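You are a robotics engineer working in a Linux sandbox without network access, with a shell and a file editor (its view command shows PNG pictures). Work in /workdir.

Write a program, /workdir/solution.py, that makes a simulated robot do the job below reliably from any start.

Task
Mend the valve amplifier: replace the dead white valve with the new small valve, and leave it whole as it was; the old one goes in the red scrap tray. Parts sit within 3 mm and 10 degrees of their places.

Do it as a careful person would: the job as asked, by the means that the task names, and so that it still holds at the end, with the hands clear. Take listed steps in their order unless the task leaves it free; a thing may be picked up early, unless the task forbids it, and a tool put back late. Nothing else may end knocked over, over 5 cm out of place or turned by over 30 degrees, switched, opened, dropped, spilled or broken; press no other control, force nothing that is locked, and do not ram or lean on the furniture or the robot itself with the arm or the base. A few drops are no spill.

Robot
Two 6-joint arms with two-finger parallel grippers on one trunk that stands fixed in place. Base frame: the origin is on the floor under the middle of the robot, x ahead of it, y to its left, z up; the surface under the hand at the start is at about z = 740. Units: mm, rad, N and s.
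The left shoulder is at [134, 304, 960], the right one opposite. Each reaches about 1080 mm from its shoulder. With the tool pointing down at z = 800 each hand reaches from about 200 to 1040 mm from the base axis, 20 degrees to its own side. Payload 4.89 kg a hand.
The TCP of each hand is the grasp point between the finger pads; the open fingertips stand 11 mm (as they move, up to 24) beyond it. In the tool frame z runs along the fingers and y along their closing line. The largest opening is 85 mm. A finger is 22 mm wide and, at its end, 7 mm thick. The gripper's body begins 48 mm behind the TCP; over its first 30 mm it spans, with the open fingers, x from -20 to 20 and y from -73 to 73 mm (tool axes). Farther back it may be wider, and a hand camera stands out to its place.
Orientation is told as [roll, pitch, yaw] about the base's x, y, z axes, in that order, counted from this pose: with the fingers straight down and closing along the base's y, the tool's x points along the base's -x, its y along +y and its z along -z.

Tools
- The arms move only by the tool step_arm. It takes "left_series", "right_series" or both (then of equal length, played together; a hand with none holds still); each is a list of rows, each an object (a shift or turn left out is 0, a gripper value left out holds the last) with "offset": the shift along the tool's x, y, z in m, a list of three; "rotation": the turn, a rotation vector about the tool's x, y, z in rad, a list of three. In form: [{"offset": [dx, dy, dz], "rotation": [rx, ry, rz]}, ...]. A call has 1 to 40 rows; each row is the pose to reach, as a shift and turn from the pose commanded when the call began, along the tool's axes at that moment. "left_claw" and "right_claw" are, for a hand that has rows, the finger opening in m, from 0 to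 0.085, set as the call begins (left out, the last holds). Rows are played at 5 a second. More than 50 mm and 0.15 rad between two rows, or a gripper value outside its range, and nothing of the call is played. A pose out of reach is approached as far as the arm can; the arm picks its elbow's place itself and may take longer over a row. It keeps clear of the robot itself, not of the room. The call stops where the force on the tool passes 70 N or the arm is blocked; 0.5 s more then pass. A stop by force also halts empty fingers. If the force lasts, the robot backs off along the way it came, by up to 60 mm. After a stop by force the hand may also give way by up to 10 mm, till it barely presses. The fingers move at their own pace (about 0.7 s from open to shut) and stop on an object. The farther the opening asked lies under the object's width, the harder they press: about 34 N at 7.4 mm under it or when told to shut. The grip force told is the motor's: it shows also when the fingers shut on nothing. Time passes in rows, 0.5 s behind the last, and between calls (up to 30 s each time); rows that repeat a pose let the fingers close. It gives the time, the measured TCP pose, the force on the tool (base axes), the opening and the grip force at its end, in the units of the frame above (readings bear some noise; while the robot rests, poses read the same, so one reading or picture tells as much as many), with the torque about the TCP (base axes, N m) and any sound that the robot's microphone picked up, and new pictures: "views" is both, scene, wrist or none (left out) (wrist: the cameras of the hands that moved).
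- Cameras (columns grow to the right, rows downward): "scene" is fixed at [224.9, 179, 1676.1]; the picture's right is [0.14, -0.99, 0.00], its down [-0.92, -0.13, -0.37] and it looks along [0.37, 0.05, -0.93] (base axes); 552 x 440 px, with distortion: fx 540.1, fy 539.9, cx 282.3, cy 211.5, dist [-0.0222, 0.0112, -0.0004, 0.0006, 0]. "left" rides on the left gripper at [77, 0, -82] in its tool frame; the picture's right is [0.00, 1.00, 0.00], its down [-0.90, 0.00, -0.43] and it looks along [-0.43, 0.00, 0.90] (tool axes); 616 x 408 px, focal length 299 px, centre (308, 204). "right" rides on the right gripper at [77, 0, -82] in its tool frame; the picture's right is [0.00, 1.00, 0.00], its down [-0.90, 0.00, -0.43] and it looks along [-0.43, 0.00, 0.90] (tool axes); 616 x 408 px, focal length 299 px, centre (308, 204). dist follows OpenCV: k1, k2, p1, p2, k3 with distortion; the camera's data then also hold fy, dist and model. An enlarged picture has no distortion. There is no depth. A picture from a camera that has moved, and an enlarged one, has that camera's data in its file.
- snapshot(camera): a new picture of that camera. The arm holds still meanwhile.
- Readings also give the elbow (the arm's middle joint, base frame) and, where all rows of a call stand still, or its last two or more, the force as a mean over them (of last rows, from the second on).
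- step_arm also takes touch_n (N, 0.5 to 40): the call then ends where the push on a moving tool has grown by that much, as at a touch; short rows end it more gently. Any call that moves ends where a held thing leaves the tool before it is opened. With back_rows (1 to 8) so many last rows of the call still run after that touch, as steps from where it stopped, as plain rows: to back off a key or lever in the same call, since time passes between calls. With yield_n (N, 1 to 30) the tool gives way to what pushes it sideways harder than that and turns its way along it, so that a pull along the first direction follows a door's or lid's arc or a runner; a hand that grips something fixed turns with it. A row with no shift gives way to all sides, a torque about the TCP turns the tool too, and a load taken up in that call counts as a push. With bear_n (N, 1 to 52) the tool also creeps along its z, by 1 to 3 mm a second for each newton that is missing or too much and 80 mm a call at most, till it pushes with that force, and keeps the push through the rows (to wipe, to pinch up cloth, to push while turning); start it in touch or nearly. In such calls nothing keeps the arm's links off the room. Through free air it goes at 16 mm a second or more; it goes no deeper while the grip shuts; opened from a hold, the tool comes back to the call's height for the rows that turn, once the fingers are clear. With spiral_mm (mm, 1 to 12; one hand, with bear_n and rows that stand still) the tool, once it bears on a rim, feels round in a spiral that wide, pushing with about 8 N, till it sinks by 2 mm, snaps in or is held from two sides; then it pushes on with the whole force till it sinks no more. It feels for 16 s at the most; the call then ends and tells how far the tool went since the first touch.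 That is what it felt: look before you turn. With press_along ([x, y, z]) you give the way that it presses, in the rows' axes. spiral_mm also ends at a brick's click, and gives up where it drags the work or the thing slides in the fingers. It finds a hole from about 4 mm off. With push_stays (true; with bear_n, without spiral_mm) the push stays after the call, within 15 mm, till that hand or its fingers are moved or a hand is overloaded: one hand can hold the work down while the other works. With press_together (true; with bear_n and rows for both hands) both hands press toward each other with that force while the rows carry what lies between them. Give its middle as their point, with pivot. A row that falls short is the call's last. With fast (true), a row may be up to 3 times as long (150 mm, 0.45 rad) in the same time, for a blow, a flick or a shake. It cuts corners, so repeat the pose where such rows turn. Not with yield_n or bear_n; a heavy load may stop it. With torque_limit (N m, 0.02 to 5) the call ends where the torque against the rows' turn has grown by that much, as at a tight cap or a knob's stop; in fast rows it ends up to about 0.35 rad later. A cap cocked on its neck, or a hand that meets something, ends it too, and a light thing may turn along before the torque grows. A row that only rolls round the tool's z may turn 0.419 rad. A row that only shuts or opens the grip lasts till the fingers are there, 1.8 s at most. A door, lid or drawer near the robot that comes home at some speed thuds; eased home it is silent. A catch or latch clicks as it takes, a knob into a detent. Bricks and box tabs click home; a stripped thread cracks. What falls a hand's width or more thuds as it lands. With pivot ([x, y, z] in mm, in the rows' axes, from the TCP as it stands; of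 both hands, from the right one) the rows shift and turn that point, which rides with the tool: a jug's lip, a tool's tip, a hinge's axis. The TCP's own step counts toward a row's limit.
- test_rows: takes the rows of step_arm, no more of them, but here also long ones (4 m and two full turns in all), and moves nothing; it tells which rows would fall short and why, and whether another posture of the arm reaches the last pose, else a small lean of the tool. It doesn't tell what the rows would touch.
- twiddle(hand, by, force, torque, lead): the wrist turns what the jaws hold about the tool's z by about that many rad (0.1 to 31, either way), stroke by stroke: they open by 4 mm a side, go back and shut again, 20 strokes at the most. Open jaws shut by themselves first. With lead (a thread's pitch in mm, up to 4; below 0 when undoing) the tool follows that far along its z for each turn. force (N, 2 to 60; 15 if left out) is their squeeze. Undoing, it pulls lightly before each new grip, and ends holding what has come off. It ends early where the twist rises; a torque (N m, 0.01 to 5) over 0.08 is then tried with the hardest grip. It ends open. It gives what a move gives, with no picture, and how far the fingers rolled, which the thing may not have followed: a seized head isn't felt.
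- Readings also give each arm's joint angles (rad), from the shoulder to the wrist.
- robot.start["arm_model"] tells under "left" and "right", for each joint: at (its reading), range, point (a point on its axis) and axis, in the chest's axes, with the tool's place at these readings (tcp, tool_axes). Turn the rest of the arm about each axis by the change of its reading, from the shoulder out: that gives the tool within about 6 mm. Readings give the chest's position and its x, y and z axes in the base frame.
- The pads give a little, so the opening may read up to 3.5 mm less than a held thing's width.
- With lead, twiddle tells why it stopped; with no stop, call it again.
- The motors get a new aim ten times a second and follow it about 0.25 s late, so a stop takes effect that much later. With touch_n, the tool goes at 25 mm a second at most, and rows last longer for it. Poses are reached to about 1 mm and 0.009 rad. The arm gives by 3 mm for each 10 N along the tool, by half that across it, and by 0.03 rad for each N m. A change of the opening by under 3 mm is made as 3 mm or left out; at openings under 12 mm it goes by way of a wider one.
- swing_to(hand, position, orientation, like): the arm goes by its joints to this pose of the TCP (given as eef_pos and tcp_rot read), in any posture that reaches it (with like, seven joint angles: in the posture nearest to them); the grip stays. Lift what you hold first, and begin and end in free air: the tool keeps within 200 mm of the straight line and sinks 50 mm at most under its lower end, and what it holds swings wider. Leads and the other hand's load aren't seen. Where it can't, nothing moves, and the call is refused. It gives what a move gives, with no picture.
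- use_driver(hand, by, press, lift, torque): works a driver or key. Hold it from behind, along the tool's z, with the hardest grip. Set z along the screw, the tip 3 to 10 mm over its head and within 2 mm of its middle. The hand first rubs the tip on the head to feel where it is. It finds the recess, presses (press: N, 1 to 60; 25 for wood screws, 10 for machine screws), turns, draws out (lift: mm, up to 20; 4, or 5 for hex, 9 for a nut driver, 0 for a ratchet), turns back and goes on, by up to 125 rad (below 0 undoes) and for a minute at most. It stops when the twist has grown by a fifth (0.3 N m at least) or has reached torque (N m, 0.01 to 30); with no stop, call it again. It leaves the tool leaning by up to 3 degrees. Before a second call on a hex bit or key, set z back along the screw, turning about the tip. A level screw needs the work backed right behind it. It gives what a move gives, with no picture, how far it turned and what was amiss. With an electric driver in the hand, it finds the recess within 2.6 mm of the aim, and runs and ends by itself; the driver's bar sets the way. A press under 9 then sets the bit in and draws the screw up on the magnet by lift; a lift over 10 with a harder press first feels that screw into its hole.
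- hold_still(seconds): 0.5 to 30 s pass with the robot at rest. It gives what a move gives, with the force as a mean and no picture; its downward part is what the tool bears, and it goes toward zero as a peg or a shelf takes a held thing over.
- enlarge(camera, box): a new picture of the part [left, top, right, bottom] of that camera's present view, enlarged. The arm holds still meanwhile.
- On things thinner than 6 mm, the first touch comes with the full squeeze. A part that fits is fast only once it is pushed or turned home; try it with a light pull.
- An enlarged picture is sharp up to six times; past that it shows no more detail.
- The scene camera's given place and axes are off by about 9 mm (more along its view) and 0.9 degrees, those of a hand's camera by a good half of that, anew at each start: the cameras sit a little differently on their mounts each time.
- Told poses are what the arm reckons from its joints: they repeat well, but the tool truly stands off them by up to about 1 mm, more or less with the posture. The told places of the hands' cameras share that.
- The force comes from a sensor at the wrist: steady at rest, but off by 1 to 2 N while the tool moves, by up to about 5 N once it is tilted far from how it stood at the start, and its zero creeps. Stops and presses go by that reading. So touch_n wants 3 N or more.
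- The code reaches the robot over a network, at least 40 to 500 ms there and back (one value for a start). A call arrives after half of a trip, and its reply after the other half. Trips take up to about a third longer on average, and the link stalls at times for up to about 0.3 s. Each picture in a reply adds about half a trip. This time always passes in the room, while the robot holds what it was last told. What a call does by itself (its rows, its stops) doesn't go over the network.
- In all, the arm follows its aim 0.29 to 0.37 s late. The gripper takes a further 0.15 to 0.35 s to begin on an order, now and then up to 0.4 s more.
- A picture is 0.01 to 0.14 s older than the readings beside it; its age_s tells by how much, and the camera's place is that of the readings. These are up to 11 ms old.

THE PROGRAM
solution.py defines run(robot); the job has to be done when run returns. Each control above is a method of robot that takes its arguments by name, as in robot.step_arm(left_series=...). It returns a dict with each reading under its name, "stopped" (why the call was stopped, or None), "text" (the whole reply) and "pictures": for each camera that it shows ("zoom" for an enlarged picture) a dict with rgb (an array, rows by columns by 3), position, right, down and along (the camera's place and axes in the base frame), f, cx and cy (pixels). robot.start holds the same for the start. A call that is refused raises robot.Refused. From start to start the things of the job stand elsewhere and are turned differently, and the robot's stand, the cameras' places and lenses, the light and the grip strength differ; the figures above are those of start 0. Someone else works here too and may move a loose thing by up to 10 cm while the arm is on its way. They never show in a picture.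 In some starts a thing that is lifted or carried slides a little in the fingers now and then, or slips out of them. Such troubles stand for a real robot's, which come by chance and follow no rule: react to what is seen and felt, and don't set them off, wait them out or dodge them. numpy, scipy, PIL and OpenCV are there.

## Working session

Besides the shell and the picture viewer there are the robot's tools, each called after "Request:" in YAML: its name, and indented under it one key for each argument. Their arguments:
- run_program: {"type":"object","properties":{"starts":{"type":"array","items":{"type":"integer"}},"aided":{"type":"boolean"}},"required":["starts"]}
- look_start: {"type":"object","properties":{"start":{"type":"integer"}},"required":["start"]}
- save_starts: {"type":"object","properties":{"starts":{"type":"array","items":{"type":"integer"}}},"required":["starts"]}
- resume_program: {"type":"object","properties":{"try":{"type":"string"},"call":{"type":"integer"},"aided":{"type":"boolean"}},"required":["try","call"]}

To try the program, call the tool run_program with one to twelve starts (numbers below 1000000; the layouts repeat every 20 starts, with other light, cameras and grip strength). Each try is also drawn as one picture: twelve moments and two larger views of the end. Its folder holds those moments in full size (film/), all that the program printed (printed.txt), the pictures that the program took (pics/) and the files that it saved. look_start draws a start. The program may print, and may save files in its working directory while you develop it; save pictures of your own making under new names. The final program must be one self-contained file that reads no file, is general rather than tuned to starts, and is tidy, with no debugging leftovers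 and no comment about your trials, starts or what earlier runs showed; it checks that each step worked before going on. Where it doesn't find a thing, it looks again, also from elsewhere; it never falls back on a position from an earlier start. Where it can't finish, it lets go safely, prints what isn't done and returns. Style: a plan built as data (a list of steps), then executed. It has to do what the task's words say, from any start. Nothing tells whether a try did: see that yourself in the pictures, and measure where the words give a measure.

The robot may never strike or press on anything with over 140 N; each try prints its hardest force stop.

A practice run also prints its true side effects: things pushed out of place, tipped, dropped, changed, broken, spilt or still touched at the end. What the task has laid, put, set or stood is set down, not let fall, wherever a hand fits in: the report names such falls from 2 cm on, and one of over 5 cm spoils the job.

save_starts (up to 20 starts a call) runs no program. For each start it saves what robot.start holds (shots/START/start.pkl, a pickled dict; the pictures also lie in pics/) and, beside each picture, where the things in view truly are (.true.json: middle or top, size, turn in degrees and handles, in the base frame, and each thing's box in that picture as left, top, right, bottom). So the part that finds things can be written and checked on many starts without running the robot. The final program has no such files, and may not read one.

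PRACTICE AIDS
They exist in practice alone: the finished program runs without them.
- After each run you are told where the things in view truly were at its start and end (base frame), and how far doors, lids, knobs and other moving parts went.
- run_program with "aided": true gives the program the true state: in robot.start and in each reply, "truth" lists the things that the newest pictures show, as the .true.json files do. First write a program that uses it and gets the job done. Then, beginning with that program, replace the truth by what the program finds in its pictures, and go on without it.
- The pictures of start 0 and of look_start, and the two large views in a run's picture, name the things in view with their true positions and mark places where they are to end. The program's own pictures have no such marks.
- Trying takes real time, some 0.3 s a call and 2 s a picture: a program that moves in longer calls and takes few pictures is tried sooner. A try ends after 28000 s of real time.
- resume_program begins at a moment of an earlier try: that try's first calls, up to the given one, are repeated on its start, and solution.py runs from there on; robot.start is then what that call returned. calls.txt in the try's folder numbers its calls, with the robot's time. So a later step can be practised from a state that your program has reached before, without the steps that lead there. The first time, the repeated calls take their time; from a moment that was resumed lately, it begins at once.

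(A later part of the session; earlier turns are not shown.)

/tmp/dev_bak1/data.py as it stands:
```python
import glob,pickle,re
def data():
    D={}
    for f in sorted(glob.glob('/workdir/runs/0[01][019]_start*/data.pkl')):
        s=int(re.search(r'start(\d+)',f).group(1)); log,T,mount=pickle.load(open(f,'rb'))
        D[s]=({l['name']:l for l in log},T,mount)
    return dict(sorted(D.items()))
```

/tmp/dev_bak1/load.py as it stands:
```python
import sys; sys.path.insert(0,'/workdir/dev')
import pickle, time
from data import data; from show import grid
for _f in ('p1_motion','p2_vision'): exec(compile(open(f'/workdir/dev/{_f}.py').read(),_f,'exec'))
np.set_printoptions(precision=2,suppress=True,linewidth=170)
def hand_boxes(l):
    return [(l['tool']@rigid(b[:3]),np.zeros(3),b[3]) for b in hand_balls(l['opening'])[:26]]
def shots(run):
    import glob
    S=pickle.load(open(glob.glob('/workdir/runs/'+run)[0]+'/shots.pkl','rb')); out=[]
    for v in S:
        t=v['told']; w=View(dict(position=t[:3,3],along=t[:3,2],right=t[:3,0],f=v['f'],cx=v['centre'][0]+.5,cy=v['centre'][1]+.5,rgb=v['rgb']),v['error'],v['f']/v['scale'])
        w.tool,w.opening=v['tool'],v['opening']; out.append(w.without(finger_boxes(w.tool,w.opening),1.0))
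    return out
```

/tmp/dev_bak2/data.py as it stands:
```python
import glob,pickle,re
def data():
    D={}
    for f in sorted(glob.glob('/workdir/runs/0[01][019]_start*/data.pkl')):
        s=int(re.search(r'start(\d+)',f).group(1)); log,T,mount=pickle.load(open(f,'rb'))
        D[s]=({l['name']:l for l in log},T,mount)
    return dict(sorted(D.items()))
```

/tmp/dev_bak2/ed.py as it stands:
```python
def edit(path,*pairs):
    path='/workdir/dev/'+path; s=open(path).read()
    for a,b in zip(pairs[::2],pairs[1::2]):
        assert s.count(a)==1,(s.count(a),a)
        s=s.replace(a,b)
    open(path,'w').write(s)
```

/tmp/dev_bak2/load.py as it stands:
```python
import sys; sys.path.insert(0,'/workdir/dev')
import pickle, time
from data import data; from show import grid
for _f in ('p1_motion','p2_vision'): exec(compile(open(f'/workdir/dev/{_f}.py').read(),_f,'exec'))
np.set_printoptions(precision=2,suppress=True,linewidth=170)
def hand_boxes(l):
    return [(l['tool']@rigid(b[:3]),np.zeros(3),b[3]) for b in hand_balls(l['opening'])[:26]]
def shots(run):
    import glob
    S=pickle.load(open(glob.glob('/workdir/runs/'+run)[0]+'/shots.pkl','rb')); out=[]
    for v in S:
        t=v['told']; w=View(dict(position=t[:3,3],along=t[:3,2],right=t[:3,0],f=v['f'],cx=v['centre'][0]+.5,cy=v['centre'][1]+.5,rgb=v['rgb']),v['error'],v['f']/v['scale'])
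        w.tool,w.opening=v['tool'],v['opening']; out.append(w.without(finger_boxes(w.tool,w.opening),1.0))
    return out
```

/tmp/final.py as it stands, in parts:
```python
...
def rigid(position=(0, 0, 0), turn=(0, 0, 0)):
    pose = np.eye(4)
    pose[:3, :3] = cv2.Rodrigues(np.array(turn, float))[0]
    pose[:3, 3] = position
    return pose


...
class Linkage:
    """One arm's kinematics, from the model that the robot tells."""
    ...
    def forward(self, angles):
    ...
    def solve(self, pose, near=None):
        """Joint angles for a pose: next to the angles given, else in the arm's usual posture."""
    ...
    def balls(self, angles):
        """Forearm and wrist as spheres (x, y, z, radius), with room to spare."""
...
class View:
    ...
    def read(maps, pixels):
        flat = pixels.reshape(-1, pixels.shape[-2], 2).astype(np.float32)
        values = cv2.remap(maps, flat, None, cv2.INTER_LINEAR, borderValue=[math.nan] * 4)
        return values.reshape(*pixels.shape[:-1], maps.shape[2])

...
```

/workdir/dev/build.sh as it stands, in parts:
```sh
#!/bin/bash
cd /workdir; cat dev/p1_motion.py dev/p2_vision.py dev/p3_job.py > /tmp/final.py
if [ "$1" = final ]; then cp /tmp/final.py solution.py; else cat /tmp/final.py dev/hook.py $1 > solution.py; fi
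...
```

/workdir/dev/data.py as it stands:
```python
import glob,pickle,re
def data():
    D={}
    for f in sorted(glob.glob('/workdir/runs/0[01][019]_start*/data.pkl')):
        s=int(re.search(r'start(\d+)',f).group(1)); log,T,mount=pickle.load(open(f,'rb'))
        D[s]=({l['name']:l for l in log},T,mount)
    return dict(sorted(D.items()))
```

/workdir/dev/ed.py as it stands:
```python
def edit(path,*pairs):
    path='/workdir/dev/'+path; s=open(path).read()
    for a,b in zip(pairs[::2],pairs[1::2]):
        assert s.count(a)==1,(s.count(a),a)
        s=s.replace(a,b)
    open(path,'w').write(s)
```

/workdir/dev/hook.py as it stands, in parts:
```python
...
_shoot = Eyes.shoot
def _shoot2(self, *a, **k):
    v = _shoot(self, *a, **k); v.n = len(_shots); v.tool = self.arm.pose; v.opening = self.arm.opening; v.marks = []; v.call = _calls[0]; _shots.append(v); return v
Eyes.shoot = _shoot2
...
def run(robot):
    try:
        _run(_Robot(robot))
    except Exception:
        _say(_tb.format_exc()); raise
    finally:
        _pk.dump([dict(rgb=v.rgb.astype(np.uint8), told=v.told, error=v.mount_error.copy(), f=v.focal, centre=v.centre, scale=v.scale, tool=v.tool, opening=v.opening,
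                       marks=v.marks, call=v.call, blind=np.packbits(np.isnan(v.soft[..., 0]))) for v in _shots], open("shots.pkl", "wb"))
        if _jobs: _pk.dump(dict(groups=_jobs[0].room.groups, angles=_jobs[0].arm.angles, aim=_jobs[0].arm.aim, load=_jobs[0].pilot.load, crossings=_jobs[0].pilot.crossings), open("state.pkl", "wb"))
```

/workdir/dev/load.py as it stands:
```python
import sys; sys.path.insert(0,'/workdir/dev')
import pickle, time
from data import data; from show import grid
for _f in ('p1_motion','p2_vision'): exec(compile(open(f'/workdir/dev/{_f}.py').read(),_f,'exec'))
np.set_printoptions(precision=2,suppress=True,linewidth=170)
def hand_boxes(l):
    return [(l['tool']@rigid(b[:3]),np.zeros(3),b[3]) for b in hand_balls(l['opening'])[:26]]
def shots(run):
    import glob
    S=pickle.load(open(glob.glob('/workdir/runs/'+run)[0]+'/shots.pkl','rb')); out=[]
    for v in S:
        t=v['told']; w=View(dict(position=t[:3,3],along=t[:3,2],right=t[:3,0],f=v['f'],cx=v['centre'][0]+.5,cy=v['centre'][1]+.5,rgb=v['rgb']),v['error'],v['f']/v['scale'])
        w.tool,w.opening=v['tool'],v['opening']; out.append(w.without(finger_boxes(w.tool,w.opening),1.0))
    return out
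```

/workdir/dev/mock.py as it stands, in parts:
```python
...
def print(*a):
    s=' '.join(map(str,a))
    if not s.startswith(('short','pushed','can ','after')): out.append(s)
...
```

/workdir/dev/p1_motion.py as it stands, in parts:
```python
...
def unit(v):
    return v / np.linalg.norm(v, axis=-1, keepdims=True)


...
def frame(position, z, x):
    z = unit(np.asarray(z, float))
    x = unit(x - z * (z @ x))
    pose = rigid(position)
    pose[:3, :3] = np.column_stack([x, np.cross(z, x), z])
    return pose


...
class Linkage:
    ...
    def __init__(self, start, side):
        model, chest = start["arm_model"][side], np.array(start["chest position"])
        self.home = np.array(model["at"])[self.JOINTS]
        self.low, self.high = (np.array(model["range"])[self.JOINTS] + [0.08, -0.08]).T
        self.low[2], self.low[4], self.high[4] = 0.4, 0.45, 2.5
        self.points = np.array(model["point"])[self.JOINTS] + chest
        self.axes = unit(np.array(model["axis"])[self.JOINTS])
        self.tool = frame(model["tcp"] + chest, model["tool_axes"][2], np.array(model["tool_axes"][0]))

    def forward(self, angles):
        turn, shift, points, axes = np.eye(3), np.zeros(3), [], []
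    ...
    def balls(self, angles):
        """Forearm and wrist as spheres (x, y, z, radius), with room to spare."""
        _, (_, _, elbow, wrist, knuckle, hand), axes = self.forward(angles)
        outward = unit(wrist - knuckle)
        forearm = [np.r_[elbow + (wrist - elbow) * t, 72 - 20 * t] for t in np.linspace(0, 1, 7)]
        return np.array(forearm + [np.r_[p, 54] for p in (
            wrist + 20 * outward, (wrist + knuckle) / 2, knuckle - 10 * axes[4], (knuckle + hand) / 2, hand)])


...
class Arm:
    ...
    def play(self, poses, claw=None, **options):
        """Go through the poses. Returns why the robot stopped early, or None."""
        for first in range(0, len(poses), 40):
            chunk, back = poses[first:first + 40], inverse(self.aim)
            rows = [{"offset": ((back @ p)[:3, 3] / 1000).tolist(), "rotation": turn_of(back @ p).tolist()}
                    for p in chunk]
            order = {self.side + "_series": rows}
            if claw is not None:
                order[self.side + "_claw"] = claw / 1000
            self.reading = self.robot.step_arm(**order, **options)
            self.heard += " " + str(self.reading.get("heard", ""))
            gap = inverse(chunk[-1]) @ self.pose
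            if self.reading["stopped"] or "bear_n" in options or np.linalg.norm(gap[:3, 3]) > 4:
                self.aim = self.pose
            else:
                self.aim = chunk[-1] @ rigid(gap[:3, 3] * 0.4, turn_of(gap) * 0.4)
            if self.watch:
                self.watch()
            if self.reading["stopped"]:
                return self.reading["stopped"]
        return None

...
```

Request:
run_program:
  starts: [20,22,23,26,27,29,30,31,32,36,37,39]
  aided: true

```text
start 20: the program ran to its end; ended at 276 s after 122 calls; force stops 0; side effects: none; picture: runs/018_start20/film.png
truly, at the start (base frame, mm): big power valve middle [575.0, 332.0, 848.0], turned -90.0 degrees; big power valve middle [575.0, 392.0, 848.0], turned -90.0 degrees; new small valve middle [561.0, 504.0, 756.0], turned -46.0 degrees; blue shielding can middle [575.0, 215.0, 841.0], turned -90.0 degrees; dead white valve middle [575.0, 215.0, 839.0], turned -90.0 degrees; scrap tray top [541.0, 18.0, 744.0], turned -101.0 degrees; red scrap tray middle [541.0, 18.0, 756.0], turned -101.0 degrees; red jack plug middle [544.0, -111.0, 747.0], turned 179.0 degrees; yellow jack plug middle [588.0, -93.0, 747.0], turned 179.0 degrees; valve amplifier chassis middle [606.0, 270.0, 803.0], turned -90.0 degrees; green jack plug middle [632.0, -109.0, 747.0], turned 179.0 degrees
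truly, at the end (base frame, mm): big power valve middle [575.0, 332.0, 848.0], turned -90.0 degrees; big power valve middle [575.0, 392.0, 848.0], turned -90.0 degrees; new small valve middle [575.0, 215.0, 839.0], turned -89.0 degrees; blue shielding can middle [575.0, 215.0, 841.0], turned -90.0 degrees; dead white valve middle [540.0, 10.0, 760.0], turned 75.0 degrees; scrap tray top [541.0, 18.0, 744.0], turned -101.0 degrees; valve amplifier chassis middle [606.0, 270.0, 803.0], turned -90.0 degrees; red scrap tray middle [541.0, 18.0, 756.0], turned -101.0 degrees; red jack plug middle [544.0, -111.0, 747.0], turned 179.0 degrees; yellow jack plug middle [588.0, -93.0, 747.0], turned 179.0 degrees
short 0.8615369849437684
short 2.0734434699490976
short 0.5084085562319842
short 1.7072906253615656
pushed -4.49270937463848    snap
short 1.769707980875296
pushed -6.9302920191247495    snap
can 0.9424331188201904 [ 0.2 -0.1 -0.3]
The valve is replaced.

start 22: the simulator could not run this start; take another

start 23: the program ran to its end; ended at 238 s after 123 calls; force stops 0; side effects: none; picture: runs/018_start23/film.png
truly, at the start (base frame, mm): big power valve middle [625.0, 332.0, 848.0], turned -90.0 degrees; big power valve middle [625.0, 392.0, 848.0], turned -90.0 degrees; new small valve middle [721.0, 613.0, 756.0], turned 40.0 degrees; blue shielding can middle [625.0, 215.0, 841.0], turned -90.0 degrees; dead white valve middle [625.0, 215.0, 839.0], turned -90.0 degrees; scrap tray top [566.0, 22.0, 744.0], turned -100.0 degrees; red scrap tray middle [566.0, 22.0, 756.0], turned -100.0 degrees; red jack plug middle [594.0, -111.0, 747.0], turned 179.0 degrees; yellow jack plug middle [638.0, -93.0, 747.0], turned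 179.0 degrees; green jack plug middle [682.0, -109.0, 747.0], turned 179.0 degrees; purple jack plug middle [726.0, -99.0, 747.0], turned 179.0 degrees; valve amplifier chassis middle [656.0, 270.0, 803.0], turned -90.0 degrees; valve block middle [633.0, 497.0, 751.0], turned -82.0 degrees
truly, at the end (base frame, mm): big power valve middle [625.0, 332.0, 848.0], turned -90.0 degrees; big power valve middle [625.0, 392.0, 848.0], turned -90.0 degrees; new small valve middle [625.0, 215.0, 839.0], turned -91.0 degrees; blue shielding can middle [625.0, 215.0, 841.0], turned -90.0 degrees; dead white valve middle [565.0, 14.0, 760.0], turned 77.0 degrees; scrap tray top [566.0, 22.0, 744.0], turned -100.0 degrees; valve amplifier chassis middle [656.0, 270.0, 803.0], turned -90.0 degrees; red scrap tray middle [566.0, 22.0, 756.0], turned -100.0 degrees; valve block middle [633.0, 497.0, 751.0], turned -82.0 degrees; yellow jack plug middle [638.0, -93.0, 747.0], turned 179.0 degrees
short 0.5462918638676229
short 3.416131156995334
short 1.4757192496373364
short 0.4098824086449895
pushed -0.890117591354965    snap
short 1.3297517176202973
pushed -0.1702482823797027    snap
can 0.9679582118988037 [ 1.1 -0.  -0.7]
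The valve is replaced.

start 26: the program ran to its end; ended at 322 s after 137 calls; force stops 0; side effects: none; picture: runs/018_start26/film.png
truly, at the start (base frame, mm): big power valve middle [625.0, 332.0, 848.0], turned -90.0 degrees; big power valve middle [625.0, 392.0, 848.0], turned -90.0 degrees; new small valve middle [751.0, 545.0, 756.0], turned -177.0 degrees; blue shielding can middle [625.0, 215.0, 841.0], turned -90.0 degrees; dead white valve middle [625.0, 215.0, 839.0], turned -90.0 degrees; scrap tray top [704.0, 27.0, 744.0], turned -80.0 degrees; red jack plug middle [594.0, -111.0, 747.0], turned 179.0 degrees; yellow jack plug middle [638.0, -93.0, 747.0], turned 179.0 degrees; valve block middle [610.0, 503.0, 751.0], turned -106.0 degrees; red scrap tray middle [704.0, 27.0, 756.0], turned -80.0 degrees; green jack plug middle [682.0, -109.0, 747.0], turned 179.0 degrees; purple jack plug middle [726.0, -99.0, 747.0], turned 179.0 degrees; valve amplifier chassis middle [656.0, 270.0, 803.0], turned -90.0 degrees
truly, at the end (base frame, mm): big power valve middle [625.0, 332.0, 848.0], turned -90.0 degrees; big power valve middle [625.0, 392.0, 848.0], turned -90.0 degrees; new small valve middle [625.0, 215.0, 839.0], turned -93.0 degrees; blue shielding can middle [625.0, 215.0, 841.0], turned -90.0 degrees; dead white valve middle [705.0, 19.0, 760.0], turned 97.0 degrees; scrap tray top [704.0, 27.0, 744.0], turned -80.0 degrees; valve amplifier chassis middle [656.0, 270.0, 803.0], turned -90.0 degrees; red scrap tray middle [704.0, 27.0, 756.0], turned -80.0 degrees; valve block middle [610.0, 503.0, 751.0], turned -106.0 degrees
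short -0.11464069232545171
short 0.9865114005564237
short 2.6383716277064195
short 2.1350168105414014
short 1.1006934319090078
pushed -0.7993065680910831    snap
short 1.2267315060983037
pushed -5.773268493901696    snap
can 0.9461319446563721 [ 0.7  0.  -0.9]
The valve is replaced.

start 27: the program ran to its end; ended at 247 s after 115 calls; force stops 0; side effects: none; picture: runs/018_start27/film.png
truly, at the start (base frame, mm): big power valve middle [675.0, 282.0, 848.0], turned -90.0 degrees; big power valve middle [675.0, 342.0, 848.0], turned -90.0 degrees; new small valve middle [710.0, 562.0, 756.0], turned 55.0 degrees; blue shielding can middle [675.0, 165.0, 841.0], turned -90.0 degrees; dead white valve middle [675.0, 165.0, 839.0], turned -90.0 degrees; scrap tray top [715.0, -25.0, 744.0], turned -76.0 degrees; valve block middle [618.0, 462.0, 751.0], turned -92.0 degrees; valve amplifier chassis middle [706.0, 220.0, 803.0], turned -90.0 degrees; red scrap tray middle [715.0, -25.0, 756.0], turned -76.0 degrees
truly, at the end (base frame, mm): big power valve middle [675.0, 282.0, 848.0], turned -90.0 degrees; big power valve middle [675.0, 342.0, 848.0], turned -90.0 degrees; new small valve middle [675.0, 165.0, 839.0], turned -90.0 degrees; blue shielding can middle [675.0, 165.0, 841.0], turned -90.0 degrees; dead white valve middle [716.0, -34.0, 760.0], turned 101.0 degrees; scrap tray top [715.0, -25.0, 744.0], turned -76.0 degrees; valve amplifier chassis middle [706.0, 220.0, 803.0], turned -90.0 degrees; red scrap tray middle [715.0, -25.0, 756.0], turned -76.0 degrees; valve leaflet middle [926.0, 115.0, 873.0], turned -92.0 degrees; valve block middle [618.0, 462.0, 751.0], turned -92.0 degrees; yellow jack plug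 middle [688.0, -143.0, 747.0], turned 179.0 degrees
short -0.07165173892758503
short 1.488640396309279
short 1.7968700068820453
short 3.083086111132502
pushed 1.6830861111325248    snap
short 1.5577569631614097
pushed -4.94224303683859    snap
can 0.9569480419158936 [ 0.5 -0.2 -0.9]
The valve is replaced.

start 29: the simulator could not run this start; take another

start 30: the program ran to its end; ended at 280 s after 119 calls; force stops 0; side effects: none; picture: runs/018_start30/film.png
truly, at the start (base frame, mm): big power valve middle [825.0, 232.0, 848.0], turned -90.0 degrees; big power valve middle [825.0, 292.0, 848.0], turned -90.0 degrees; new small valve middle [679.0, 409.0, 756.0], turned 68.0 degrees; blue shielding can middle [825.0, 115.0, 841.0], turned -90.0 degrees; dead white valve middle [825.0, 115.0, 839.0], turned -90.0 degrees; scrap tray top [822.0, -75.0, 744.0], turned -78.0 degrees; red jack plug middle [794.0, -211.0, 747.0], turned 179.0 degrees; red scrap tray middle [822.0, -75.0, 756.0], turned -78.0 degrees; yellow jack plug middle [838.0, -193.0, 747.0], turned 179.0 degrees; green jack plug middle [882.0, -209.0, 747.0], turned 179.0 degrees; purple jack plug middle [926.0, -199.0, 747.0], turned 179.0 degrees
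truly, at the end (base frame, mm): big power valve middle [825.0, 232.0, 848.0], turned -90.0 degrees; big power valve middle [825.0, 292.0, 848.0], turned -90.0 degrees; new small valve middle [825.0, 115.0, 839.0], turned -91.0 degrees; blue shielding can middle [825.0, 115.0, 841.0], turned -90.0 degrees; dead white valve middle [821.0, -84.0, 760.0], turned 99.0 degrees; scrap tray top [822.0, -75.0, 744.0], turned -78.0 degrees; valve amplifier chassis middle [856.0, 170.0, 803.0], turned -90.0 degrees; red scrap tray middle [822.0, -75.0, 756.0], turned -78.0 degrees; yellow jack plug middle [838.0, -193.0, 747.0], turned 179.0 degrees
short 0.6353947453693536
short 1.3695639488105371
short 2.818791020333606
short 1.870931217652128
pushed 0.370931217652128    snap
short 2.3220148451501927
pushed -3.6779851548498073    snap
can 0.9377301335334778 [ 0.7 -0.1 -0.9]
The valve is replaced.

start 31: the program ran to its end; ended at 399 s after 158 calls; force stops 0; side effects: none; picture: runs/018_start31/film.png
truly, at the start (base frame, mm): big power valve middle [725.0, 232.0, 848.0], turned -90.0 degrees; big power valve middle [725.0, 292.0, 848.0], turned -90.0 degrees; new small valve middle [576.0, 373.0, 756.0], turned 111.0 degrees; blue shielding can middle [725.0, 115.0, 841.0], turned -90.0 degrees; dead white valve middle [725.0, 115.0, 839.0], turned -90.0 degrees; scrap tray top [756.0, -72.0, 744.0], turned -82.0 degrees; red jack plug middle [694.0, -211.0, 747.0], turned 179.0 degrees; red scrap tray middle [756.0, -72.0, 756.0], turned -82.0 degrees; yellow jack plug middle [738.0, -193.0, 747.0], turned 179.0 degrees; green jack plug middle [782.0, -209.0, 747.0], turned 179.0 degrees; purple jack plug middle [826.0, -199.0,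 747.0], turned 179.0 degrees; valve amplifier chassis middle [756.0, 170.0, 803.0], turned -90.0 degrees
truly, at the end (base frame, mm): big power valve middle [725.0, 232.0, 848.0], turned -90.0 degrees; big power valve middle [725.0, 292.0, 848.0], turned -90.0 degrees; new small valve middle [725.0, 115.0, 839.0], turned -90.0 degrees; blue shielding can middle [725.0, 115.0, 841.0], turned -90.0 degrees; dead white valve middle [756.0, -71.0, 760.0], turned 111.0 degrees; scrap tray top [756.0, -72.0, 744.0], turned -82.0 degrees; valve amplifier chassis middle [756.0, 170.0, 803.0], turned -90.0 degrees; red scrap tray middle [756.0, -72.0, 756.0], turned -82.0 degrees; valve block middle [685.0, 394.0, 751.0], turned -96.0 degrees; valve leaflet middle [1004.0, 157.0, 873.0], turned -97.0 degrees; yellow jack plug middle [738.0, -193.0, 747.0], turned 179.0 degrees
short 0.40020054963520124
short None
lay the dead valve in the red tray: the dead valve found no footing
short 17.697849097957032
lay the dead valve in the red tray: the dead valve found no footing
short 19.950893828098287
lay the dead valve in the red tray: the dead valve found no footing
short 22.17120201877185
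lay the dead valve in the red tray: the dead valve found no footing
short 2.674893947537157
short 0.5457816038060628
short 2.2567625724575464
short 0.902899722987172
pushed -0.597100277012828    snap
short 1.3828995887099609
pushed -6.517100411290016    snap
can 0.962271511554718 [ 0.7  0.  -0.7]
The valve is replaced.

start 32: the simulator could not run this start; take another

start 36: the program ran to its end; ended at 293 s after 120 calls; force stops 0; side effects: none; picture: runs/018_start36/film.png
truly, at the start (base frame, mm): big power valve middle [625.0, 232.0, 848.0], turned -90.0 degrees; big power valve middle [625.0, 292.0, 848.0], turned -90.0 degrees; new small valve middle [629.0, 505.0, 756.0], turned -4.0 degrees; blue shielding can middle [625.0, 115.0, 841.0], turned -90.0 degrees; dead white valve middle [625.0, 115.0, 839.0], turned -90.0 degrees; scrap tray top [641.0, -76.0, 744.0], turned -85.0 degrees; red scrap tray middle [641.0, -76.0, 756.0], turned -85.0 degrees; red jack plug middle [594.0, -211.0, 747.0], turned 179.0 degrees; yellow jack plug middle [638.0, -193.0, 747.0], turned 179.0 degrees; valve amplifier chassis middle [656.0, 170.0, 803.0], turned -90.0 degrees; valve block middle [672.0, 398.0, 751.0], turned -54.0 degrees; green jack plug middle [682.0, -209.0, 747.0], turned 179.0 degrees
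truly, at the end (base frame, mm): big power valve middle [625.0, 232.0, 848.0], turned -90.0 degrees; big power valve middle [625.0, 292.0, 848.0], turned -90.0 degrees; new small valve middle [625.0, 115.0, 839.0], turned -90.0 degrees; blue shielding can middle [625.0, 115.0, 841.0], turned -90.0 degrees; dead white valve middle [641.0, -73.0, 760.0], turned 97.0 degrees; scrap tray top [641.0, -76.0, 744.0], turned -85.0 degrees; valve amplifier chassis middle [656.0, 170.0, 803.0], turned -90.0 degrees; red scrap tray middle [641.0, -76.0, 756.0], turned -85.0 degrees; red jack plug middle [594.0, -211.0, 747.0], turned 179.0 degrees; valve block middle [672.0, 398.0, 751.0], turned -54.0 degrees; yellow jack plug middle [638.0, -193.0, 747.0], turned 179.0 degrees
short 0.23101669117306756
short 0.8549882361929804
short 1.0222304399956101
short 7.4076432779901324
after spiral -1.4923567220099585
pushed -2.5923567220098676     snap
short 1.1385284840766872
pushed -4.861471515923313    snap
can 0.9559659361839294 [ 0.8  0.5 -0.3]
The valve is replaced.

start 37: the simulator could not run this start; take another

start 39: the simulator could not run this start; take another
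```

```bash
cd /workdir; ls runs | grep 018; ls runs/018_start22 runs/018_start29 2>&1 | head; free -m; dev/lg 018_start31 38 80
```

```text
018_start20
018_start22
018_start23
018_start26
018_start27
018_start29
018_start30
018_start31
018_start32
018_start36
018_start37
018_start39
runs/018_start22:
log.txt
pics
printed.txt
solution.py

runs/018_start29:
log.txt
pics
printed.txt
               total        used        free      shared  buff/cache   available
Mem:            3984         378        3340          13         489        3606
Swap:              0           0           0
38 reach cost 1.92 [684.1 80.7 894.5] z[59 49 -64] x[-49 -41 -77]
41 held dead valve in tool [41.8 -0. 48.9] z[-77 0 -64] x[49 65 -59]
42 align 15 0.92 [726.3 115.6 796.8] z[-1 -1 100] x[-100 0 -1]
42 held dead valve in tool [40. -0.3 49.6] z[-76 0 -65] x[50 65 -58]
43 arm 8 {} [716.6, 108.4, 884] [-0.004, -0.873, 0.702] F [0.3, 1, -1.4] o 28.4 pop
43 truth dead [725, 115, 863] -86.0 0
44 truth dead [757, -73, 806] 98.0 91
44 reach cost 1.62 [736.2 -75.1 816.6] z[65 8 -76] x[75 9 65]
45 search [16] floor 0.60 [753.9 -71.1 740. ] 6
46 align 17 0.96 [799.3 -68. 806.7] z[-99 -12 1] x[9 -64 76]
46 held dead valve in tool [42.3 0.1 48.8] z[-75 0 -66] x[50 65 -58]
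47 truth dead [756, -72, 806] 98.0 91
48 truth can [575, 69, 786] -90.0 1
48 truth dead [759, -75, 760] 99.0 92
48 PRINT short None
49 truth can [575, 70, 786] -90.0 0
49 truth dead [756, -72, 771] 98.0 91
49 PRINT lay the dead valve in the red tray: the dead valve found no footing
49 STEP lay the dead valve in the red tray
50 truth dead [757, -72, 804] 98.0 91
50 reach cost 1.62 [734.9 -74.9 813.9] z[65 8 -75] x[75 9 66]
51 search [18] floor 0.60 [753.9 -72.7 740. ] 9
52 align 19 0.96 [798.8 -67.4 805.8] z[-99 -12 1] x[8 -64 76]
52 held dead valve in tool [42.5 0.2 48.3] z[-75 0 -66] x[50 65 -57]
53 truth dead [757, -72, 804] 98.0 92
54 arm 24 {'touch_n': 5} [740.3, -79.5, 785.9] [0.023, 0.74, -3.005] F [-0.8, -0.1, -1] o 28.4 stopped in row 24 (left hand): the arm was blocked (for
54 truth dead [762, -77, 776] 99.0 93
54 PRINT short 17.697849097957032
55 truth dead [762, -77, 801] 99.0 93
55 PRINT lay the dead valve in the red tray: the dead valve found no footing
55 STEP lay the dead valve in the red tray
56 truth dead [756, -71, 803] 98.0 92
56 reach cost 1.72 [735. -74.6 813.2] z[66 8 -75] x[74 9 66]
57 search [20] floor 0.60 [754.2 -72.3 740. ] 8
58 align 21 0.96 [798. -66.5 804.9] z[-99 -12 1] x[8 -64 76]
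58 held dead valve in tool [42.3 0.2 48.1] z[-75 0 -67] x[51 65 -57]
59 truth dead [756, -72, 803] 99.0 92
60 arm 24 {'touch_n': 5} [740.6, -79.1, 787.7] [0.021, 0.747, -3.005] F [-0.6, -0.3, -1.1] o 28.4 stopped in row 23 (left hand): the arm was blocked (
60 truth dead [762, -77, 778] 99.0 93
60 PRINT short 19.950893828098287
61 truth dead [762, -77, 803] 99.0 93
61 PRINT lay the dead valve in the red tray: the dead valve found no footing
61 STEP lay the dead valve in the red tray
62 truth dead [757, -72, 802] 98.0 92
62 reach cost 1.98 [735.2 -74.7 812.7] z[66 8 -75] x[74 9 67]
63 search [22] floor 0.60 [754.3 -72.6 740. ] 8
64 align 23 0.97 [798.4 -67.1 804.7] z[-99 -12 1] x[8 -64 76]
64 held dead valve in tool [42.3 0.3 48.5] z[-74 0 -67] x[51 65 -57]
65 truth dead [757, -72, 802] 99.0 93
66 arm 24 {'touch_n': 5} [740.6, -78.1, 789.8] [0.021, 0.756, -3.005] F [-0.7, -0.5, -1.5] o 28.4 stopped in row 22 (left hand): the arm was blocked (
66 truth dead [762, -76, 780] 100.0 94
66 PRINT short 22.17120201877185
67 truth dead [762, -76, 805] 100.0 94
67 PRINT lay the dead valve in the red tray: the dead valve found no footing
67 STEP lay the dead valve in the red tray
68 truth dead [757, -72, 803] 111.0 93
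68 reach cost 2.02 [735.9 -78.8 812.6] z[63 22 -74] x[70 24 67]
69 search [24] floor 0.60 [753.6 -72.1 740. ] 10
70 align 25 0.97 [796.1 -58.8 805.8] z[-95 -33 0] x[21 -61 76]
70 held dead valve in tool [42.3 -0.1 48.2] z[-74 0 -67] x[51 65 -56]
72 arm 24 {'touch_n': 5} [736.2, -78.7, 769.9] [-0.002, 0.735, -2.81] F [0.3, -0.3, 0.5] o 28.4 stopped in row 16 (left hand): TOUCH
72 truth dead [757, -71, 760] 111.0 93
72 PRINT short 2.674893947537157
73 truth dead [756, -71, 760] 111.0 92
73 note dead valve tray mid [755.7 -72.3 760. ] z[-95. -33. 0.]
74 note dead valve lost mid [755.7 -72.3 760. ] z[-95. -33. 0.]
75 reach cost 0.67 [749.6 -72.1 897.3] z[-15 0 -99] x[-99 0 15]
76 search [26] base 0.92 [759.9 -67.2 760. ] -160
76 align 26 0.73 [797.5 -57.3 760. ] z[-95 -32 0] x[0 0 100]
76 search [26] base 0.76 [762.5 -67.6 760. ] 12
76 align 26 0.48 [719. -82.3 760. ] z[95 32 0] x[0 0 100]
76 note dead valve tray mid [756.8 -71.3 760. ] z[-95. -32. 0.]
76 STEP stand the new valve in its block
77 reach cost 0.08 [706.1 394. 875.8] z[-34 0 -94] x[-94 0 34]
78 search [27] hole 0.75 [686.1 394.3 740. ] -9
78 align 27 0.96 [684.9 393.8 740. ] z[0 0 100] x[99 -11 0]
78 note new valve lost mid [574.8 372.7 756. ] z[82. 58. 0.]
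79 reach cost 0.04 [596.1 373. 891.8] z[-34 0 -94] x[-94 0 34]
80 search [28] base 0.95 [576. 373.1 756. ] 36
80 align 28 0.77 [539.9 348.8 756. ] z[84 54 0] x[0 0 100]
80 search [28] base 0.88 [543. 356.7 756. ] -164
80 align 28 0.73 [582.9 376.2 756. ] z[-85 -53 0] x[0 0 100]
80 note new valve lying mid [576.1 372. 756. ] z[84. 54. 0.]
```

```bash
cd /workdir; grep "^\[ 4[78]\|^\[ 54\|^\[ 60" runs/018_start31/log.txt | cut -c1-420; for s in 22 29 32 37 39; do echo == $s; tail -3 runs/018_start$s/log.txt | cut -c1-200; tail -2 runs/018_start$s/printed.txt | cut -c1-200; ls -la --time-style=full-iso runs/018_start$s | tail -4; done; ls runs/018_start31 runs/018_start31/film; sed -n 46,50p runs/018_start31/calls.txt | cut -c1-300
```

```text
[ 47 111.6]   arm 2 {} [734.8, -74.7, 816.1] [-0.003, 0.716, -3.021] F [-0.2, -0.9, -0.6] o 28.4  
[ 47 111.6]    truth dead white valve [756.0, -72.0, 806.0] 98.0 91
[ 48 117.5]   arm 24 {'touch_n': 5} [737.5, -77.9, 770.3] [0.012, 0.729, -3.012] F [-0.7, -0.3, -0.6] o 28.4  
[ 48 117.5]    truth blue shielding can [575.0, 69.0, 786.0] -90.0 1
[ 48 117.5]    truth dead white valve [759.0, -75.0, 760.0] 99.0 92
[ 48 117.5] PRINT short None
[ 54 131.2]   arm 24 {'touch_n': 5} [740.3, -79.5, 785.9] [0.023, 0.74, -3.005] F [-0.8, -0.1, -1.0] o 28.4 stopped in row 24 (left hand): the arm was blocked (forearm on something outside); the commanded pose is now the measured one 
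[ 54 131.2]    truth dead white valve [762.0, -77.0, 776.0] 99.0 93
[ 54 131.2] PRINT short 17.697849097957032
[ 60 144.3]   arm 24 {'touch_n': 5} [740.6, -79.1, 787.7] [0.021, 0.747, -3.005] F [-0.6, -0.3, -1.1] o 28.4 stopped in row 23 (left hand): the arm was blocked (forearm on something outside); the commanded pose is now the measured one 
[ 60 144.3]    truth dead white valve [762.0, -77.0, 778.0] 99.0 93
[ 60 144.3] PRINT short 19.950893828098287
== 22
[ 50  99.5]   arm 7 {} [677.9, 5.5, 811.9] [0.0, 0.698, -2.988] F [-0.1, 0.9, 1.0] o 42.5  
[ 50  99.5]    truth dead white valve [734.0, 5.0, 760.0] 95.0 92
[ 50  99.5]  note dead valve lost mid [732.9  14.7 760. ] z[-99. -15.   0.]
short 0.4451606153332932
short 1.43347185651362
-rw-r--r--  1 agent agent  9942 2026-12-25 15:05:52.658409516 +0000 log.txt
drwxr-xr-x  2 agent agent  4096 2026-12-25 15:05:44.079986697 +0000 pics
-rw-r--r--  1 agent agent    48 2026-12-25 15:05:48.418409707 +0000 printed.txt
-rw-r--r--  1 agent agent 78477 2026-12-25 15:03:54.043351662 +0000 solution.py
== 29
[ 50  97.2]   arm 3 {} [585.1, -24.6, 813.5] [0.005, 0.725, -3.102] F [3.7, -0.6, -0.8] o 28.8  
[ 50  97.2]    truth dead white valve [606.0, -23.0, 803.0] 94.0 92
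[ 50  97.2]  reach cost 1.67 [584.5 -24.5 813.5] z[ 66   2 -75] x[75  3 66] cpu 0.1
short 18.387196431273196
lay the dead valve in the red tray: the dead valve found no footing
-rw-r--r--  1 agent agent 10156 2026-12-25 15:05:50.542409611 +0000 log.txt
drwxr-xr-x  2 agent agent  4096 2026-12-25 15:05:52.106409541 +0000 pics
-rw-r--r--  1 agent agent   121 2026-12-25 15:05:49.354409665 +0000 printed.txt
-rw-r--r--  1 agent agent 78477 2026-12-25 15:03:53.818850860 +0000 solution.py
== 32
[ 81 173.8]   arm 9 {'touch_n': 10} [662.6, 468.3, 810.3] [0.002, 0.07, -1.464] F [-0.4, 0.0, 1.0] o 48.1  
[ 82 175.6]   arm 3 {'left_claw': 0.019} [662.6, 468.3, 810.4] [0.002, 0.07, -1.464] F [-0.3, -0.1, 1.0] o 28.8  
[ 82 175.6]  held new valve in tool [-4.2  0.  62.2] z[   7    0 -100] x[100   0   7]
short 2.102424033564944
short 1.120090516260575
-rw-r--r--  1 agent agent 16467 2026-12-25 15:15:55.278382453 +0000 log.txt
drwxr-xr-x  2 agent agent  4096 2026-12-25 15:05:49.078611845 +0000 pics
-rw-r--r--  1 agent agent    73 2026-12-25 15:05:32.346410429 +0000 printed.txt
-rw-r--r--  1 agent agent 78477 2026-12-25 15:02:58.437858608 +0000 solution.py
== 37
[ 71 155.7]  note new valve lost mid [826.  417.5 791. ] z[  0.   0. 100.]
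[ 72 161.2]   arm 20 {'left_claw': 0.085} [826.3, 403.7, 843.4] [0.003, -0.25, 1.568] F [-0.7, -0.2, -0.1] o 84.8  
[ 72 161.2]  reach cost 0.18 [826.3 403.9 843.5] z[  0  25 -97] x[  0 -97 -25] cpu 0.2
short 1.4327033303048893
short 0.980960569848321
-rw-r--r--  1 agent agent 14860 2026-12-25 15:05:52.666409516 +0000 log.txt
drwxr-xr-x  2 agent agent  4096 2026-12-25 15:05:53.638409472 +0000 pics
-rw-r--r--  1 agent agent    74 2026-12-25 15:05:46.014708639 +0000 printed.txt
-rw-r--r--  1 agent agent 78477 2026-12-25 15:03:00.509214209 +0000 solution.py
== 39
[ 48 106.6]   arm 25 {'touch_n': 5} [700.5, -84.5, 787.0] [0.016, 0.735, -3.126] F [-0.4, 0.7, -2.9] o 28.8 stopped in row 24 (left hand): the arm was blocked (forearm on something outside); the comma
[ 48 106.6]    truth dead white valve [720.0, -85.0, 777.0] 92.0 92
[ 48 106.6] PRINT short 18.020237233274884
short 0.1738518485943814
short 18.020237233274884
-rw-r--r--  1 agent agent  9462 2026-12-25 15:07:38.678404755 +0000 log.txt
drwxr-xr-x  2 agent agent  4096 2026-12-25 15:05:47.479359770 +0000 pics
-rw-r--r--  1 agent agent    50 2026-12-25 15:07:40.130404690 +0000 printed.txt
-rw-r--r--  1 agent agent 78477 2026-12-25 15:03:49.166415062 +0000 solution.py
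runs/018_start31:
calls.txt
film
film.png
log.txt
pics
printed.txt
shots.pkl
solution.py
state.pkl

runs/018_start31/film:
00_0s.png
01_21s.png
02_46s.png
03_65s.png
04_90s.png
05_118s.png
06_157s.png
07_190s.png
08_228s.png
09_281s.png
10_341s.png
11_399s.png
46 109.5 s enlarge
47 111.6 s step_arm
48 117.5 s step_arm
49 119.2 s step_arm
50 121.2 s step_arm
```

View /workdir/runs/018_start31/film/05_118s.png

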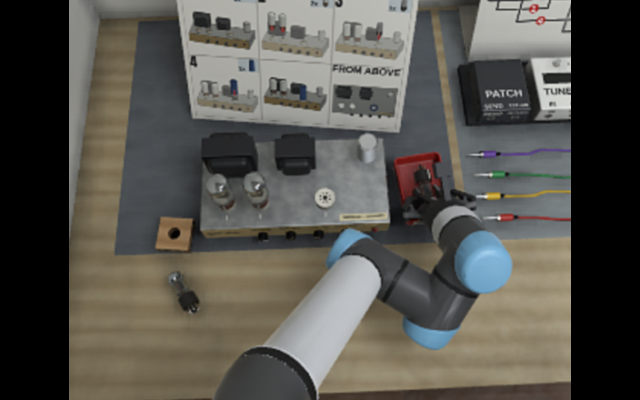

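```bash
cd /workdir; cat > /tmp/z9.py <<'E'
exec(open('/workdir/dev/load.py').read())
st=pickle.load(open('/workdir/shots/11/start.pkl','rb')); L=Linkage(st,'left')
for pos,rot in (([737.5,-77.9,770.3],[0.012,0.729,-3.012]),([740.3,-79.5,785.9],[0.023,0.74,-3.005]),([740.6,-78.1,789.8],[0.021,0.756,-3.005]),([736.2,-78.7,769.9],[-0.002,0.735,-2.81])):
    P=rigid(pos); P[:3,:3]=Rotation.from_euler('xyz',rot).as_matrix()*[-1,1,-1]
    a=L.solve(P); print(a); _,pts,ax=L.forward(a); print(pts.round()); 
print(L.balls(a).round()); print(ax)
S=pickle.load(open('/workdir/runs/018_start31/state.pkl','rb')); print({k:[(b[0][:3,3].round(),b[1],b[2]) for b in v][:3] for k,v in S['groups'].items() if k in('trunk','pedals')})
E
python /tmp/z9.py
```

```text
[ 0.6   1.03  1.35  2.97  2.02 -2.56]
[[  60.  420.  960.]
 [ -18.  306.  960.]
 [ 357.  208. 1178.]
 [ 581.   56.  895.]
 [ 509.  -49.  895.]
 [ 643.  -88.  876.]]
[ 0.6   1.01  1.35  2.97  2.02 -2.56]
[[  60.  420.  960.]
 [ -18.  306.  960.]
 [ 354.  211. 1185.]
 [ 582.   55.  907.]
 [ 510.  -50.  907.]
 [ 645.  -89.  891.]]
[ 0.6   1.01  1.35  2.98  2.03 -2.56]
[[  60.  420.  960.]
 [ -18.  306.  960.]
 [ 353.  211. 1186.]
 [ 580.   55.  908.]
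 [ 508.  -50.  908.]
 [ 644.  -88.  893.]]
[ 0.64  1.06  1.26  2.78  2.16 -2.32]
[[  60.  420.  960.]
 [ -22.  309.  960.]
 [ 354.  195. 1169.]
 [ 587.   23.  904.]
 [ 511.  -79.  904.]
 [ 646. -110.  875.]]
[[ 354.  195. 1169.   72.]
 [ 393.  166. 1125.   69.]
 [ 431.  137. 1080.   65.]
 [ 470.  109. 1036.   62.]
 [ 509.   80.  992.   59.]
 [ 548.   52.  948.   55.]
 [ 587.   23.  904.   52.]
 [ 598.   39.  904.   54.]
 [ 549.  -28.  904.   54.]
 [ 504.  -74.  899.   54.]
 [ 579.  -95.  890.   54.]
 [ 646. -110.  875.   54.]]
[[ 0.    0.   -1.  ]
 [ 0.59  0.8   0.  ]
 [ 0.59  0.8  -0.  ]
 [-0.59 -0.8  -0.  ]
 [ 0.72 -0.53  0.46]
 [-0.63 -0.22  0.74]]
{'trunk': [(array([-20.,   0., 420.]), array([170., 520., 420.]), 0), (array([ 60., 420., 900.]), array([ 0.,  0., 70.]), 80)], 'pedals': [(array([ 954., -445.,  785.]), array([ 90., 270.,  45.]), 0)]}
```

```bash
cd /workdir; cat > /tmp/e4.py <<'E'
import sys; sys.path.insert(0,'/workdir/dev')
from ed import edit
edit('p1_motion.py','''        _, (_, _, elbow, wrist, knuckle, hand), axes = self.forward(angles)
        outward = unit(wrist - knuckle)
        forearm = [np.r_[elbow + (wrist - elbow) * t, 72 - 20 * t] for t in np.linspace(0, 1, 7)]
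        return np.array(forearm + [np.r_[p, 54] for p in (
            wrist + 20 * outward, (wrist + knuckle) / 2, knuckle - 10 * axes[4], (knuckle + hand) / 2, hand)])
''','''        tool, (_, _, elbow, wrist, knuckle, hand), axes = self.forward(angles)
        heel = hand + tool[:3, 2] * ((knuckle - hand) @ tool[:3, 2])
        forearm = [np.r_[elbow + (wrist - elbow) * t, 72 - 20 * t] for t in np.linspace(0, 1, 7)]
        housings = [np.r_[p, 54] for p in (wrist + 20 * unit(wrist - knuckle), (wrist + knuckle) / 2,
                                           knuckle - 10 * axes[4], (knuckle + heel) / 2, heel - 15 * tool[:3, 2], hand)]
        return np.array(forearm + housings + [np.r_[wrist + 50 * unit(wrist - elbow), 64]]) + [0, 0, 0, self.wariness]
''','''        self.tool = frame(model["tcp"] + chest, model["tool_axes"][2], np.array(model["tool_axes"][0]))
''','''        self.tool = frame(model["tcp"] + chest, model["tool_axes"][2], np.array(model["tool_axes"][0]))
        self.wariness = 0.0
''','''            if self.watch:
''','''            if "blocked" in (self.reading["stopped"] or ""):
                self.linkage.wariness = min(self.linkage.wariness + 8, 16)
            if self.watch:
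''')
edit('hook.py','''    v = _shoot(self, *a, **k); v.n = len(_shots); v.tool = self.arm.pose; v.opening = self.arm.opening; v.marks = []; v.call = _calls[0]; _shots.append(v); return v''',
'''    v = _shoot(self, *a, **k); v.n = len(_shots); v.marks = []
    _shots.append(dict(rgb=v.rgb.astype(np.uint8), told=v.told, error=v.mount_error, f=v.focal, centre=v.centre, scale=v.scale, tool=self.arm.pose, opening=self.arm.opening,
                       marks=v.marks, call=_calls[0], blind=np.packbits(np.isnan(v.soft[..., 0]))))
    return v''','''        _pk.dump([dict(rgb=v.rgb.astype(np.uint8), told=v.told, error=v.mount_error.copy(), f=v.focal, centre=v.centre, scale=v.scale, tool=v.tool, opening=v.opening,
                       marks=v.marks, call=v.call, blind=np.packbits(np.isnan(v.soft[..., 0]))) for v in _shots], open("shots.pkl", "wb"))''','''        _pk.dump(_shots, open("shots.pkl", "wb"))''')
E
python /tmp/e4.py; grep -l "blocked" runs/*/log.txt; grep -h "blocked" runs/*/log.txt | sed 's/.*stopped in row [0-9]* //' | cut -c1-90 | sort | uniq -c; V=1 W=150 dev/mk 0-9 10-19 2>&1 | tail -22
```

```text
runs/018_start29/log.txt
runs/018_start31/log.txt
runs/018_start39/log.txt
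      5 (left hand): the arm was blocked (forearm on something outside); the commanded pose is now
0 ok S[575. 215.] v[-14. 289.] -124 b[130. 307.] calls 87 cpu 11 c90/0 d40/2 n0/0 n40/0 n90/0 c90/0 []
1 ok S[825. 115.] v[-53. 356.] 35 b[ 10. 277.] calls 90 cpu 13 c90/0 d26/2 n-36/0 n40/0 n90/0 c90/0 []
2 ok S[725. 215.] v[157. 343.] 24 b[-99. 290.] calls 87 cpu 10 c90/0 d26/2 n-36/0 n40/0 n90/0 c90/0 []
3 ok S[625. 215.] v[ 96. 398.] -38 b[  8. 282.] calls 79 cpu 8 c90/0 d47/1 n33/0 n90/0 c90/0 []
4 ok S[675. 115.] v[-180.  199.] -196 b[108. 329.] calls 87 cpu 14 c90/0 d26/2 n0/0 n47/0 n74/2 c90/0 []
5 ok S[675. 115.] v[ 96. 399.] -16 b[ 82. 282.] calls 87 cpu 18 c90/0 d26/2 n32/2 n40/0 n90/0 c90/0 []
6 ok S[625. 215.] v[126. 330.] -255 b[-15. 288.] calls 89 cpu 11 c90/0 d33/2 n-12/0 n40/0 n90/0 c90/0 []
7 ok S[675. 165.] v[ 35. 397.] -23 b[-57. 297.] calls 75 cpu 7 c90/0 d33/2 n40/1 n90/0 c90/0 []
8 ok S[825. 115.] v[-97. 339.] -154 b[ 34. 279.] calls 79 cpu 11 c90/0 d40/1 n47/1 n86/0 c90/0 []
9 ok S[575. 165.] v[ 98. 280.] -132 b[-57. 288.] calls 86 cpu 14 c90/0 d26/2 n0/1 n40/0 n90/0 c90/0 []
10 ok S[825. 115.] v[-146.  294.] -10 b[ 87. 311.] calls 79 cpu 12 c90/0 d33/2 n40/0 n82/1 c90/0 []
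11 ok S[725. 115.] v[-149.  258.] 33 b[-40. 279.] calls 87 cpu 12 c90/0 d33/2 n0/0 n40/0 n90/0 c90/0 []
12 ok S[625. 165.] v[-126.  170.] 101 b[ 38. 302.] calls 76 cpu 11 c90/0 d40/1 n33/3 n86/0 c90/0 []
13 ok S[625. 165.] v[104. 331.] -81 b[ 14. 279.] calls 86 cpu 11 c90/0 d26/2 n12/0 n40/0 n90/0 c90/0 []
14 ok S[725. 115.] v[197. 345.] -87 b[  5. 331.] calls 78 cpu 12 c90/0 d40/1 n33/1 n78/1 c90/0 []
15 ok S[625. 115.] v[-91. 340.] 55 b[-60. 292.] calls 87 cpu 11 c90/0 d26/2 n-24/2 n40/0 n86/0 c90/0 []
16 ok S[625. 115.] v[  4. 390.] -82 b[ 47. 283.] calls 75 cpu 9 c90/0 d33/2 n33/1 n90/0 c90/0 []
17 ok S[725. 115.] v[-53. 342.] -176 b[101. 302.] calls 76 cpu 11 c90/0 d40/1 n33/1 n86/1 c90/0 []
18 ok S[525. 115.] v[-59. 280.] 70 b[ 50. 280.] calls 90 cpu 18 c90/0 d33/2 n0/0 n47/0 n90/0 c90/0 []
19 ok S[725. 115.] v[-128.  151.] 91 b[ 31. 319.] calls 89 cpu 12 c90/0 d26/2 n0/0 n40/0 n82/1 c90/0 []
```

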